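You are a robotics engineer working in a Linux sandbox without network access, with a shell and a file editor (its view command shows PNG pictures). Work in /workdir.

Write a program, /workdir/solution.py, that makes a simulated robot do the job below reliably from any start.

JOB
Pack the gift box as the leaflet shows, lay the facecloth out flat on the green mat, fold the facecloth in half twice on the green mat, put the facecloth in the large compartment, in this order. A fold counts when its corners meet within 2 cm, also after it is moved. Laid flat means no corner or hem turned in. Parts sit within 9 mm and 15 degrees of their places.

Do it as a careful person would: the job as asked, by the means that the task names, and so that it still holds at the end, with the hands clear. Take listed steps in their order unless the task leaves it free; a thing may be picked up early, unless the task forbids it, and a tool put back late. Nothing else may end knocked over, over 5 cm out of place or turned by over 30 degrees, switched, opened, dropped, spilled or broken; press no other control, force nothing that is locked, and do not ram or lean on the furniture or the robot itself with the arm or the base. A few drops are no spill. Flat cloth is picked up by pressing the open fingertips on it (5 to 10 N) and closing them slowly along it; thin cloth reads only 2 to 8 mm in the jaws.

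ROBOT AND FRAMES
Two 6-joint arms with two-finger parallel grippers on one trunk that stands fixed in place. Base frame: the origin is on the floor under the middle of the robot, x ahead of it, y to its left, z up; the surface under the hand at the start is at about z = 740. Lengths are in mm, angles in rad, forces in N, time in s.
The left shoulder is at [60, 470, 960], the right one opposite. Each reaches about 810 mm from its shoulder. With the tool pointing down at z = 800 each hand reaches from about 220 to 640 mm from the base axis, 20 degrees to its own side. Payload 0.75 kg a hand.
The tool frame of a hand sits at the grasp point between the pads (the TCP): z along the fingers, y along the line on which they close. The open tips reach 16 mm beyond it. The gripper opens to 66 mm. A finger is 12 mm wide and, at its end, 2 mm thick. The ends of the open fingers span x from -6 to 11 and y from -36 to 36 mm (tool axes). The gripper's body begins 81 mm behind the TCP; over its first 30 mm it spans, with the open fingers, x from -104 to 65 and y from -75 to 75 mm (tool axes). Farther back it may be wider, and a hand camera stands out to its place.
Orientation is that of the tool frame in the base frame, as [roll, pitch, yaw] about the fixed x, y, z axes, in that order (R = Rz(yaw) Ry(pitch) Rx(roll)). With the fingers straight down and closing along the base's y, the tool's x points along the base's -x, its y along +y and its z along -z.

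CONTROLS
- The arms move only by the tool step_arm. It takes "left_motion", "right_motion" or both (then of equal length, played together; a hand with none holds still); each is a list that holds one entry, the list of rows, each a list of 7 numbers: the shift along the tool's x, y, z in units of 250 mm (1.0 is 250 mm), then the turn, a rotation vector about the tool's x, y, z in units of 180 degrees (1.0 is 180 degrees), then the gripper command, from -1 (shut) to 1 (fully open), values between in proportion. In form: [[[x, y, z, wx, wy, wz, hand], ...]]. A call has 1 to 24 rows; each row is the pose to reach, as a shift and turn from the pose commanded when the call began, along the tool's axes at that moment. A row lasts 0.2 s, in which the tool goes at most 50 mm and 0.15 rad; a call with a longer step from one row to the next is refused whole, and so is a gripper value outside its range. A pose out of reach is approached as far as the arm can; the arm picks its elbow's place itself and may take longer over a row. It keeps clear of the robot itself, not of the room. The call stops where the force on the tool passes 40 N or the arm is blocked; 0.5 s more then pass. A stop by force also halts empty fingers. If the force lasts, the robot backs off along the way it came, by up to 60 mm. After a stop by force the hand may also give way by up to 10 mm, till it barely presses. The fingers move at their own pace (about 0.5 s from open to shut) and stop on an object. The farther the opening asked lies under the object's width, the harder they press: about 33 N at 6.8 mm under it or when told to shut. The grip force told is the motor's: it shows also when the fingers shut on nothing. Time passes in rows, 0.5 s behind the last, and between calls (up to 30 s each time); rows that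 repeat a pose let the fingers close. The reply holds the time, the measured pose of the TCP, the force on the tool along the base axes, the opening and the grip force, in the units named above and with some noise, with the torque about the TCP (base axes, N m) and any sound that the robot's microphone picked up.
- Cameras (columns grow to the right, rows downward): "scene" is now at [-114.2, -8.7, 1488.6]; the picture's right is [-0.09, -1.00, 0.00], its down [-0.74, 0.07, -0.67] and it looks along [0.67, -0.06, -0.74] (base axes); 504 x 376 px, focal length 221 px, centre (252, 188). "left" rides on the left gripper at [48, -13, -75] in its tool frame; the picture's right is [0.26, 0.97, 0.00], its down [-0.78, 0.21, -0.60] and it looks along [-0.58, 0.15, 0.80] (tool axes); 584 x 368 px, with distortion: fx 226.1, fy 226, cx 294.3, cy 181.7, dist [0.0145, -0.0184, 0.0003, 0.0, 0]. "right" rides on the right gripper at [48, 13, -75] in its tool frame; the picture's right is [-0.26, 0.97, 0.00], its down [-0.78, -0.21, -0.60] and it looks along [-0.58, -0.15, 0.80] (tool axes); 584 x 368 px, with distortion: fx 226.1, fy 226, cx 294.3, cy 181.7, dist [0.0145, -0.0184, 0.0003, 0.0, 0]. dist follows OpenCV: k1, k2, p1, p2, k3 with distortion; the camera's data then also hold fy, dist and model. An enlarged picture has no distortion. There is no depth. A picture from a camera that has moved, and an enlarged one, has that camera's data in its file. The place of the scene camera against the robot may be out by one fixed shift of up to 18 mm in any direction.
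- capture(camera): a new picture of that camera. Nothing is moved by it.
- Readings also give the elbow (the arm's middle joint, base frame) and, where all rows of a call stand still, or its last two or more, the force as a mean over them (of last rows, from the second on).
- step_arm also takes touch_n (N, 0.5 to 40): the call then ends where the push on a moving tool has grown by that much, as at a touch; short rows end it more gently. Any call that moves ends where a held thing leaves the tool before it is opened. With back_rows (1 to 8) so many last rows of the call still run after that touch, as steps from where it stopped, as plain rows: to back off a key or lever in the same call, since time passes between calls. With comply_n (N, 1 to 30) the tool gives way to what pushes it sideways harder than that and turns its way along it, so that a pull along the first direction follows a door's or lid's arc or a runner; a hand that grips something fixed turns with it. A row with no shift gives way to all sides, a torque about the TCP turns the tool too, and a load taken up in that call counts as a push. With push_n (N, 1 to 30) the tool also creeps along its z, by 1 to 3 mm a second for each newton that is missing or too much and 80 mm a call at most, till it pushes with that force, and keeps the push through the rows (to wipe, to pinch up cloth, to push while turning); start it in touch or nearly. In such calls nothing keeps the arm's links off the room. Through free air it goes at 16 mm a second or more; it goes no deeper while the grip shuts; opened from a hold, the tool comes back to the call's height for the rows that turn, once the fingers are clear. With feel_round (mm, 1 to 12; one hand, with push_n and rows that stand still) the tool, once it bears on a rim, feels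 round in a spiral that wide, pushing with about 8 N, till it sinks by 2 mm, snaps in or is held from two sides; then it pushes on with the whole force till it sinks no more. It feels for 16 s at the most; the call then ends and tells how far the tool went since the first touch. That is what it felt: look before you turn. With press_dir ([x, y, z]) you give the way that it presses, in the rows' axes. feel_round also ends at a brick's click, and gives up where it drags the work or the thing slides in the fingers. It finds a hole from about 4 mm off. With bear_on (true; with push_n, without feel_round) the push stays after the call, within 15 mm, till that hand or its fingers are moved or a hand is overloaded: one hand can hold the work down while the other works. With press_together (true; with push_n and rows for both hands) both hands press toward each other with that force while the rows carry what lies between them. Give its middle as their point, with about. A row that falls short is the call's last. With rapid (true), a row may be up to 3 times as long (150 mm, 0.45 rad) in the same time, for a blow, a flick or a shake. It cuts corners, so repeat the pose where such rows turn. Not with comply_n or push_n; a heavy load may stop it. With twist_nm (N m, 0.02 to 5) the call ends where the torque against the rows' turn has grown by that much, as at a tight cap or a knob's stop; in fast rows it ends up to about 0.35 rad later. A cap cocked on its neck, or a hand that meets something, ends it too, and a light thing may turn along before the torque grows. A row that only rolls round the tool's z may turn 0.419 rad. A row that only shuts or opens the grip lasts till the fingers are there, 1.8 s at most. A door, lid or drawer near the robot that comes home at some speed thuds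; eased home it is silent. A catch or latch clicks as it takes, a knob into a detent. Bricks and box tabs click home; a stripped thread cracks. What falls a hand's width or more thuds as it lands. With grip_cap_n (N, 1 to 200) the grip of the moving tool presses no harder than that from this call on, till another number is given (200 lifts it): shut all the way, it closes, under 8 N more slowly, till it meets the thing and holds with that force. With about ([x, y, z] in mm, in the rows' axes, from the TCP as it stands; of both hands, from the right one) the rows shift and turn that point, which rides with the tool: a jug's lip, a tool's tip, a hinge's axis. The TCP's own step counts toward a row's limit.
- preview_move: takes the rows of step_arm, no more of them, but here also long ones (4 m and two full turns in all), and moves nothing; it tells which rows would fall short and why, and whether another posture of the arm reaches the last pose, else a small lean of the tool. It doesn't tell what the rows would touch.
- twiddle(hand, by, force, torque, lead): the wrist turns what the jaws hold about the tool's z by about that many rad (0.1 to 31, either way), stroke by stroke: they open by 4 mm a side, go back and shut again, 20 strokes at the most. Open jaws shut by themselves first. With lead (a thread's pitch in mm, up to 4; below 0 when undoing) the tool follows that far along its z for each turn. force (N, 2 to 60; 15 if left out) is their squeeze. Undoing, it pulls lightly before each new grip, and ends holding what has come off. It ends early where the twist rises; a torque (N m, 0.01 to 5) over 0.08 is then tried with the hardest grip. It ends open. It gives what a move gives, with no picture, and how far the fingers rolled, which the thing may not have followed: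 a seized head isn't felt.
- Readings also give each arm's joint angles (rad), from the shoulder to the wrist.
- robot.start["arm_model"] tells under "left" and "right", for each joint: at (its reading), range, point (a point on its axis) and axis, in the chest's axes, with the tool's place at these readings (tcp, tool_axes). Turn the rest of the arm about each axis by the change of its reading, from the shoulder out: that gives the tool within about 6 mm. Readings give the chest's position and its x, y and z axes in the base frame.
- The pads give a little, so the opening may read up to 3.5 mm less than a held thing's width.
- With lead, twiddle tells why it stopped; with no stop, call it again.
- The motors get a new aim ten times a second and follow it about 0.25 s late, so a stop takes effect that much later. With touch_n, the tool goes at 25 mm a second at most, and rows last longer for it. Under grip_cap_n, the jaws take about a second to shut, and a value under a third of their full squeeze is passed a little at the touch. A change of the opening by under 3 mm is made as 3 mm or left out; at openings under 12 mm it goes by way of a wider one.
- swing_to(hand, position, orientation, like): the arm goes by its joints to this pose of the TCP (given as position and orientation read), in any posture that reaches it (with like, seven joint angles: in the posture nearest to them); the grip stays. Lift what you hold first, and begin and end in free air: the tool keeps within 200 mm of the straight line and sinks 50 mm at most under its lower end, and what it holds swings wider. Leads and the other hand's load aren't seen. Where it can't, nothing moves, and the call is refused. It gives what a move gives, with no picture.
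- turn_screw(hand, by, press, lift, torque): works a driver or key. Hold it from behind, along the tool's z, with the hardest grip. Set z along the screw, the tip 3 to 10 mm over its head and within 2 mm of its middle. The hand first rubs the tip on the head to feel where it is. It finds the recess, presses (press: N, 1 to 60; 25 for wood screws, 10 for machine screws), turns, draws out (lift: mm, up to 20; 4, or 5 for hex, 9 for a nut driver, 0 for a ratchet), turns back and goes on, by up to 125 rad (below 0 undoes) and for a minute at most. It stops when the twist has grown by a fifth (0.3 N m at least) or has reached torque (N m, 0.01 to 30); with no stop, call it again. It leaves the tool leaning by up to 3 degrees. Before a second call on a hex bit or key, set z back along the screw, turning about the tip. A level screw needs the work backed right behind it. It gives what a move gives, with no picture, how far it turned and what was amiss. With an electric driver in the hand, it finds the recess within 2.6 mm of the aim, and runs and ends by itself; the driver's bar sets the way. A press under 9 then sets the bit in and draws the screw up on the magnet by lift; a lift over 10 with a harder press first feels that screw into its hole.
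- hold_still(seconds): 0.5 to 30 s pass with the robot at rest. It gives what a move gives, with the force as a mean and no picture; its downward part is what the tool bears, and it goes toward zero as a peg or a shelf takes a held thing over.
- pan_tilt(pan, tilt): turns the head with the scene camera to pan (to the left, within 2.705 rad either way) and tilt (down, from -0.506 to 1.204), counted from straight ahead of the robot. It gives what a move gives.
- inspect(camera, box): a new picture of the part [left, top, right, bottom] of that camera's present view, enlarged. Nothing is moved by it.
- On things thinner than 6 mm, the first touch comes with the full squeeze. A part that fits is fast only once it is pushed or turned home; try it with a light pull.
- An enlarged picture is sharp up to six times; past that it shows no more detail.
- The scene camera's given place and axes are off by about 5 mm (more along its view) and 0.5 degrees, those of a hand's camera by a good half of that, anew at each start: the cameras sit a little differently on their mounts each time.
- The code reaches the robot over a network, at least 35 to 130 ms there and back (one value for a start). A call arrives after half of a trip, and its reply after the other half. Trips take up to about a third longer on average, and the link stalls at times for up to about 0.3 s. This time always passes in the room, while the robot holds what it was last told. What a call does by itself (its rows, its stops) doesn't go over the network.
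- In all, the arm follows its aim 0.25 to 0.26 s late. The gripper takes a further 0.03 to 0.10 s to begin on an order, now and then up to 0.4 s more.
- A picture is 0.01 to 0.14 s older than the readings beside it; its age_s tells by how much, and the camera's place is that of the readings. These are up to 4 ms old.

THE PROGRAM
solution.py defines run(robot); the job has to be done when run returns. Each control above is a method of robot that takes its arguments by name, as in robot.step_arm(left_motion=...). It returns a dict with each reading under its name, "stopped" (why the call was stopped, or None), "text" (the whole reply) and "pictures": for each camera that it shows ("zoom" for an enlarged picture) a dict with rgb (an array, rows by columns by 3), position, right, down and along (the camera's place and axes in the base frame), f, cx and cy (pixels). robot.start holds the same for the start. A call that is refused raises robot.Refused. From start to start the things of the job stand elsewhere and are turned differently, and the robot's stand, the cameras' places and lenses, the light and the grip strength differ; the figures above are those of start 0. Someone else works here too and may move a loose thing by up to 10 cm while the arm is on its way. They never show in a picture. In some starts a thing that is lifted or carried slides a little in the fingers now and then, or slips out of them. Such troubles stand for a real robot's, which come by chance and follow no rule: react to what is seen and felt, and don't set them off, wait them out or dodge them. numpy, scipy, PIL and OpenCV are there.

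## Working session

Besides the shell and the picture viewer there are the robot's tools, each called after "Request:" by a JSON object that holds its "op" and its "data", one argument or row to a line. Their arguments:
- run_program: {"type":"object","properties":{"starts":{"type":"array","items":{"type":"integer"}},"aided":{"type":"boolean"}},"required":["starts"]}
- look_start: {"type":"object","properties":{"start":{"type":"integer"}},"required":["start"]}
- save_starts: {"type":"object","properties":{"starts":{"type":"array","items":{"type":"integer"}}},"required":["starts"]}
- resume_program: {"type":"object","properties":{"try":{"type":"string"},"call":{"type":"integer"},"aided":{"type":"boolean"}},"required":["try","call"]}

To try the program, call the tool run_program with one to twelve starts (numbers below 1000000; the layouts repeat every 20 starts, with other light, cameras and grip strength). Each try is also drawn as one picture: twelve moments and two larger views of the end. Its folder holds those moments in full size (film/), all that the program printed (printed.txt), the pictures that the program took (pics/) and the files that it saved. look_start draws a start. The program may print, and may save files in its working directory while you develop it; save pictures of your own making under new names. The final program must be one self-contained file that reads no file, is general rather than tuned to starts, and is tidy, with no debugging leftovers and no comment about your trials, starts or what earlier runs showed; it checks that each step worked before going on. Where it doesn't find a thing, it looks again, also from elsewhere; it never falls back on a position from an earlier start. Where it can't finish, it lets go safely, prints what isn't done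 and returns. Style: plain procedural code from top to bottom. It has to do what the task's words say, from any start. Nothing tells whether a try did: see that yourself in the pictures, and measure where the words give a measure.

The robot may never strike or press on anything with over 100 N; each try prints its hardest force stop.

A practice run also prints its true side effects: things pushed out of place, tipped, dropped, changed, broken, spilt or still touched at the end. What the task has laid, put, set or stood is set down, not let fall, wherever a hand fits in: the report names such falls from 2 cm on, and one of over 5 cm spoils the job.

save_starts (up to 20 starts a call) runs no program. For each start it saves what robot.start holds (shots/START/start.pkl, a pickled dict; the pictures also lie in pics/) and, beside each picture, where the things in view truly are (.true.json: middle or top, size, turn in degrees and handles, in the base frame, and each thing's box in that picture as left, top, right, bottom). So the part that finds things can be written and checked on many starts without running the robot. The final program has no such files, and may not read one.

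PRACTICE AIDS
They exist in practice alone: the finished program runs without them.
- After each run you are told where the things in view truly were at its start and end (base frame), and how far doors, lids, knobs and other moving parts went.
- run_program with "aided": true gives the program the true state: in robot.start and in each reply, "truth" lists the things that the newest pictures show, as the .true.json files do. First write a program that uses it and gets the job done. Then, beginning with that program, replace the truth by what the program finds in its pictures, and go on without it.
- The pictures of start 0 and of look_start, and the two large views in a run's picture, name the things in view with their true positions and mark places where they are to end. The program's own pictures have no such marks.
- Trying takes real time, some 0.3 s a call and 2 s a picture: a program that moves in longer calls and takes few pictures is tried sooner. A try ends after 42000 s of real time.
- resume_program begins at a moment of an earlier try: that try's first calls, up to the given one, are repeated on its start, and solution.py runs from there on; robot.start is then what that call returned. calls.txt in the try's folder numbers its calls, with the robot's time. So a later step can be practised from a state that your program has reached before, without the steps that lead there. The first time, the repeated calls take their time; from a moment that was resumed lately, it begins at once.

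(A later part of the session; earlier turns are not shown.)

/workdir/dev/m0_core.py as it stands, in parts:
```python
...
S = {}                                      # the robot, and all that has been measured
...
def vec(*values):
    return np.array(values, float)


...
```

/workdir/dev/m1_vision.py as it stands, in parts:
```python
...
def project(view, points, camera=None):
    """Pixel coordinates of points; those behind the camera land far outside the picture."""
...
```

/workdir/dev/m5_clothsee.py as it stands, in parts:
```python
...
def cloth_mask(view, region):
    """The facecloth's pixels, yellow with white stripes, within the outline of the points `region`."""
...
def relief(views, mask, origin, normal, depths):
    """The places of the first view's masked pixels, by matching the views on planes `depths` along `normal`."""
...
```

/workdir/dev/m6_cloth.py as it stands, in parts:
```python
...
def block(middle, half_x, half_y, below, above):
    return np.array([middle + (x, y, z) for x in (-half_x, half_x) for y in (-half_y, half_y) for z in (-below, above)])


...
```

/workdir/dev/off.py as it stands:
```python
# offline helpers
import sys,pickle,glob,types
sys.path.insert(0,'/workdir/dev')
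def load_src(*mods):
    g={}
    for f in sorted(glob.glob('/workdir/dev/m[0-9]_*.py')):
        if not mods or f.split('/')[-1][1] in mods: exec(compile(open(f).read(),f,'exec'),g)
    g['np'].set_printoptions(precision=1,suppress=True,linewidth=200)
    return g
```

```bash
cd /workdir; for s in 0 1 3 5; do echo == $s; grep -vE "gauge|calib|CKPT cal|cloth (start|tent|tri)|lay True|air True" runs/011_start$s/log.txt | cut -c1-170; done; python3 dev/sheet.py 011 'took|tent|tri|square' 280 6
```

```text
== 0
[47 77s 61r] survey area 0.19 [([483, 138], 12.7, 38), ([530, 40], 12.8, 31), ([342, 2], 14.5, 21), ([372, 105], 15.1, 51), ([427, 128], 16.1, 33)]
[51 87s 78r] pinch 6.0 22.5 [1.4, 0.0, 8.7] tipz 8.08824779564327
[52 88s 83r] first {'left': (4.5, 33.0, [138, 135, 169, 38])}
[65 105s 142r] grip [361.2   7.4 892.6] [349.4 -62.2 904.6] [360.9  48.9 898. ]
[78 118s 186r] grip [355.6   7.4 891.7] [356.6  40.9 920.2] [362.9  48.9 899. ]
[83 125s 210r] took {'left': (4.2, 33.1, [241, 351, 224, 38]), 'right': (2.4, 33.4, [116, 26, 206, 335])}
[86 136s 249r] span 305.1981443945474 sag -4.0 slack 0.0
[86 136s 249r] stretched {'left': (3.9, 32.9, [236, 328, 202, 44]), 'right': (2.1, 33.1, [234, 27, 105, 338])}
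[94 156s 332r] CKPT tri0 94
[101 162s 353r] survey area 0.38 [([476, 86], 6.8, 20), ([311, 110], 9.8, 18), ([357, -42], 13.7, 36), ([319, -38], 16.6, 36), ([263, 259], 18.2, 8)]
[104 169s 376r] pinch 3.6 32.4 [-3.5, 5.6, 8.2] tipz 5.608733097313461
[105 170s 382r] apex {'left': (3.6, 33.2, [48, 190, 145, 249]), 'right': (2.1, 33.0, [162, 25, 147, 306])}
[108 176s 405r] span 215 sag -8.0 slack 0.0
[108 176s 405r] stretched {'left': (3.3, 32.7, [83, 204, 287, 251]), 'right': (2.1, 32.7, [241, 26, 210, 301])}
[115 192s 441r] cloth square [[330, 220, 748], [305, -29, 753], [483, -44, 747], [505, 142, 754]] sides [250, 179, 186, 191] 0.62
[122 198s 447r] survey area 0.63 [([483, -44], 0.3, 6), ([330, 220], 1.2, 5), ([504, 143], 4.1, 13), ([257, -28], 4.2, 16), ([472, 183], 5.4, 22)]
[123 200s 448r] CKPT square 123
[123 200s 448r] end
== 1
[47 76s 61r] survey area 0.21 [([415, 2], 7.7, 22), ([506, 153], 10.6, 35), ([571, 73], 14.9, 50), ([411, 88], 17.8, 44), ([527, 37], 19.5, 40)]
[51 84s 73r] pinch 3.6 29.5 [2.6, -0.9, 12.3] tipz 10.407104922972167
[52 86s 77r] first {'left': (2.7, 29.6, [170, 155, 189, 49])}
[65 103s 119r] grip [351.6  41.3 901.5] [351.9  38.5 929.1] [356.3 104.  913. ]
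[78 117s 151r] grip [352.3  41.3 902.7] [357.9  87.  936.3] [358.3 103.  914. ]
[83 124s 166r] took {'left': (2.6, 30.0, [270, 314, 139, 56]), 'right': (2.6, 30.3, [34, 28, 156, 253])}
[86 134s 200r] span 265.72624143530976 sag -4.0 slack 0.0
[86 134s 200r] stretched {'left': (2.4, 30.1, [261, 284, 168, 71]), 'right': (2.4, 29.9, [82, 28, 139, 196])}
[94 152s 244r] cloth square [[400, 29, 747], [329, -14, 750], [353, 120, 753], [226, 189, 746]] sides [82, 136, 145, 236] 0.3
[101 158s 251r] survey area 0.27 [([226, 189], 3.2, 2), ([306, 261], 9.3, 20), ([322, 13], 10.4, 30), ([340, 239], 13.9, 30), ([380, 43], 21.5, 19)]
[102 160s 252r] CKPT square 102
[102 160s 252r] end
== 3
[47 80s 64r] survey area 0.20 [([367, 48], 8.2, 25), ([408, 17], 9.3, 27), ([573, 39], 12.1, 26), ([568, 113], 13.6, 44), ([440, 159], 14.9, 47)]
[51 88s 79r] pinch 4.0 32.6 [-0.4, -0.9, 8.0] tipz 6.214810884009012
[52 90s 86r] first {'left': (3.7, 33.3, [154, 156, 194, 25])}
[65 108s 132r] grip [407.2  39.1 891.8] [411.6 127.6 929.2] [407.2  59.4 895. ]
[78 124s 171r] grip [402.7  39.1 894.5] [398.6  23.7 914.1] [407.2  57.4 896. ]
[83 131s 186r] took {'left': (3.4, 32.7, [248, 370, 235, 28]), 'right': (2.0, 33.1, [136, 21, 176, 337])}
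[86 138s 212r] span 326.4003640773324 sag 4.0 slack 0.0
[86 138s 212r] stretched {'left': (3.5, 33.0, [257, 337, 244, 25]), 'right': (1.9, 32.9, [278, 23, 251, 338])}
[94 154s 266r] CKPT tri0 94
[101 161s 291r] survey area 0.52 [([591, 176], 0.4, 6), ([402, 336], 22.6, 31), ([422, -58], 74.4, 23)]
[105 173s 339r] pinch 5.9 6.1 [-6.3, 3.5, 9.3] tipz 4.596653937747874
[106 174s 343r] cap30 6.0 6.1
[107 175s 348r] cap200 5.9 5.7
[108 176s 355r] apex {'left': (5.2, 4.2, [28, 251, 87, 230]), 'right': (1.9, 32.7, [271, 19, 192, 346])}
[110 182s 375r] span 215 sag -8.0 slack 0.0
[110 182s 375r] stretched {'left': (3.2, 32.9, [23, 225, 335, 256]), 'right': (1.9, 32.9, [235, 22, 241, 354])}
[118 199s 419r] cloth square [[334, 220, 747], [318, 10, 747], [600, -40, 747], [606, 249, 747]] sides [211, 286, 289, 274] 0.86
[125 205s 426r] survey area 0.91 [([605, 249], 0.3, 6), ([317, 10], 0.5, 7), ([600, -42], 0.6, 5), ([332, 217], 4.4, 10)]
[126 207s 427r] CKPT square 126
[126 207s 427r] end
== 5
[47 75s 59r] survey area 0.19 [([488, 90], 10.2, 25), ([288, 110], 10.9, 32), ([496, 158], 13.8, 38), ([368, 215], 15.3, 46), ([393, 105], 22.2, 57)]
[50 80s 71r] pinch 4.3 19.8 [-0.4, 0.8, 8.5] tipz 6.25966212626895
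[51 82s 77r] first {'left': (3.7, 32.0, [154, 159, 197, 25])}
[64 99s 119r] grip [346.9 139.3 887.7] [354.2 183.4 916.7] [360.6 167.1 892. ]
[69 111s 145r] took {'left': (3.7, 32.4, [246, 365, 226, 26]), 'right': (3.1, 4.0, [153, 42, 173, 331])}
[72 117s 167r] span 317.1969880667943 sag 8.0 slack 0.0
[72 117s 167r] stretched {'left': (3.7, 32.2, [256, 355, 238, 27]), 'right': (3.1, 3.3, [228, 44, 213, 335])}
[80 133s 225r] CKPT tri0 80
[87 138s 245r] survey area 0.48 [([525, 231], 2.7, 15), ([355, 436], 16.3, 29), ([344, 72], 162.1, 52)]
[91 150s 294r] pinch 8.4 6.2 [-6.3, 3.3, 10.1] tipz 4.7269086736204144
[92 151s 298r] cap30 8.4 6.0
[93 152s 302r] cap200 8.4 5.9
[94 153s 308r] apex {'left': (4.0, 30.7, [29, 229, 44, 246]), 'right': (3.1, 3.5, [237, 44, 213, 344])}
[96 158s 328r] span 215 sag -4.0 slack 0.0
[96 158s 328r] stretched {'left': (4.0, 29.7, [29, 250, 321, 221]), 'right': (3.1, 3.6, [244, 44, 206, 321])}
[104 175s 377r] cloth square [[290, 342, 749], [210, 118, 721], [474, 41, 743], [522, 323, 747]] sides [240, 276, 286, 233] 0.83
[111 182s 384r] survey area 0.87 [([522, 324], 0.5, 6), ([470, 44], 2.0, 5), ([211, 118], 2.9, 0), ([280, 338], 11.9, 13)]
[112 184s 385r] CKPT square 112
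[112 184s 385r] end
(1680, 832)
```

View /workdir/v/a.png

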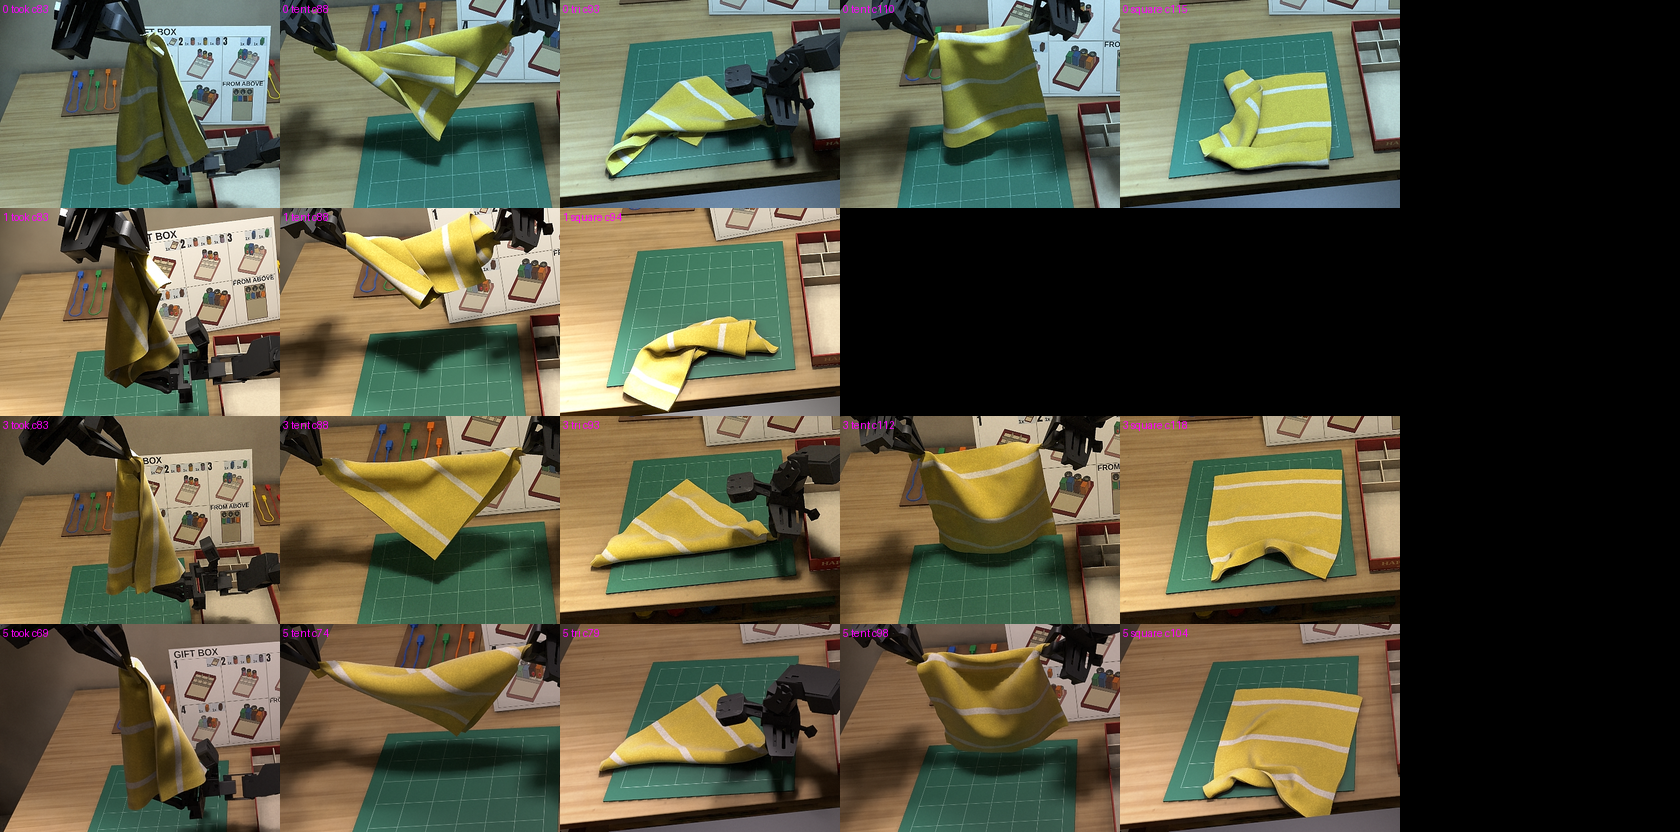

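```bash
cd /workdir/dev; cat > t9.py <<'EOF'
from off import *
g=load_src(); globals().update(g)
from PIL import Image
def shrink(v,k):
    return dict(v,rgb=cv2.resize(v['rgb'],None,fx=k,fy=k,interpolation=cv2.INTER_AREA),focal=v['focal']*k,centre=(v['centre']+0.5)*k-0.5)
outs=[]
for st in (0,1,3,5):
    D=pickle.load(open(f'/workdir/runs/011_start{st}/data.pkl','rb')); S.update(D['S'])
    es=[v for v in D['views'] if v['tag']=='air' and v['view']['dist'] is None][:3]; V=[es[k]['view'] for k in (1,2,0)]
    c=es[1]['truth']['facecloth']['own_corners']; C=c[c[:,2].argmin()]
    guess=vec(es[1]['tools']['right'][0,3],es[1]['tools']['right'][1,3]+165,es[1]['tools']['right'][2,3]-12)
    col=[V[0]['rgb']]
    for k in (1,0.5):
        vs=[shrink(v,k) for v in V]
        m=cloth_mask(vs[0],block(guess,55,60,20,85)); pts=relief(vs,m,guess,vec(0,1,0),np.arange(-110,120,2.0))
        im=vs[0]['rgb']; d=np.zeros(m.shape); d[m]=pts[:,1]-C[1]
        cc=cv2.applyColorMap(np.clip(128+d*1.1,0,255).astype(np.uint8),cv2.COLORMAP_TURBO)[...,::-1].copy(); cc[~m]=im[~m]//2
        cv2.circle(cc,tuple(np.round(project(vs[0],C)).astype(int)),3,(255,0,255)); col.append(cc)
        print(st,k,vs[0]['focal'][0],pts[np.argsort(pts[:,2])[5]]-C)
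    outs.append(np.vstack([cv2.resize(i,(350,223)) for i in col]))
Image.fromarray(np.hstack(outs)).save('/workdir/v/a.png')
EOF
rm -f ../v/a.png; python3 t9.py
```

```text
0 1 481.1 [ -14.5 -105.1  -16.3]
0 0.5 240.55 [ -14.1 -106.5  -16. ]
1 1 464.5 [ -8.9 -66.9  -6.7]
1 0.5 232.25 [ -4.  -18.9   0.5]
3 1 486.3 [ 6.5 64.5 11.6]
3 0.5 243.15 [ 7.9 73.  14.4]
5 1 486.3 [ 0.6 16.   2.5]
5 0.5 243.15 [ 4.7 20.7  4. ]
```

View /workdir/v/a.png

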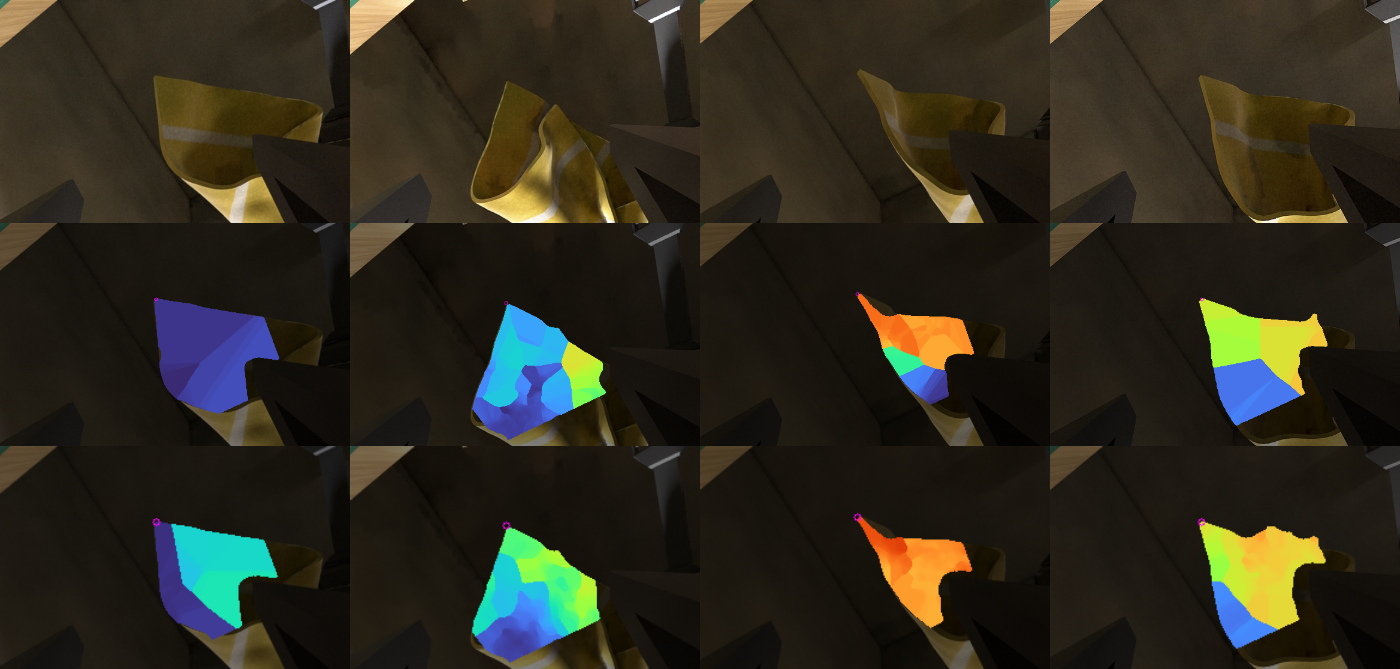

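```bash
cd /workdir; wc -l dev/*.py
```

```text
   19 dev/drawtop.py
   24 dev/e1.py
   16 dev/e2.py
   22 dev/e3.py
   19 dev/fric0.py
   18 dev/fric1.py
   21 dev/fric2.py
   76 dev/harness.py
   31 dev/kin0.py
   82 dev/lib0.py
  315 dev/m0_core.py
  207 dev/m1_vision.py
  227 dev/m2_calib.py
  178 dev/m5_clothsee.py
  192 dev/m6_cloth.py
   12 dev/mont.py
    9 dev/off.py
   61 dev/pnp0.py
   26 dev/sheet.py
   13 dev/t1.py
   17 dev/t2.py
   38 dev/t3.py
   39 dev/t4.py
   29 dev/t5.py
   14 dev/t6.py
   14 dev/t7.py
    8 dev/t8.py
   21 dev/t9.py
   15 dev/tops.py
   21 dev/x1.py
   20 dev/x2.py
   24 dev/x3.py
   31 dev/x4.py
   15 dev/x_common.py
 1874 total
```

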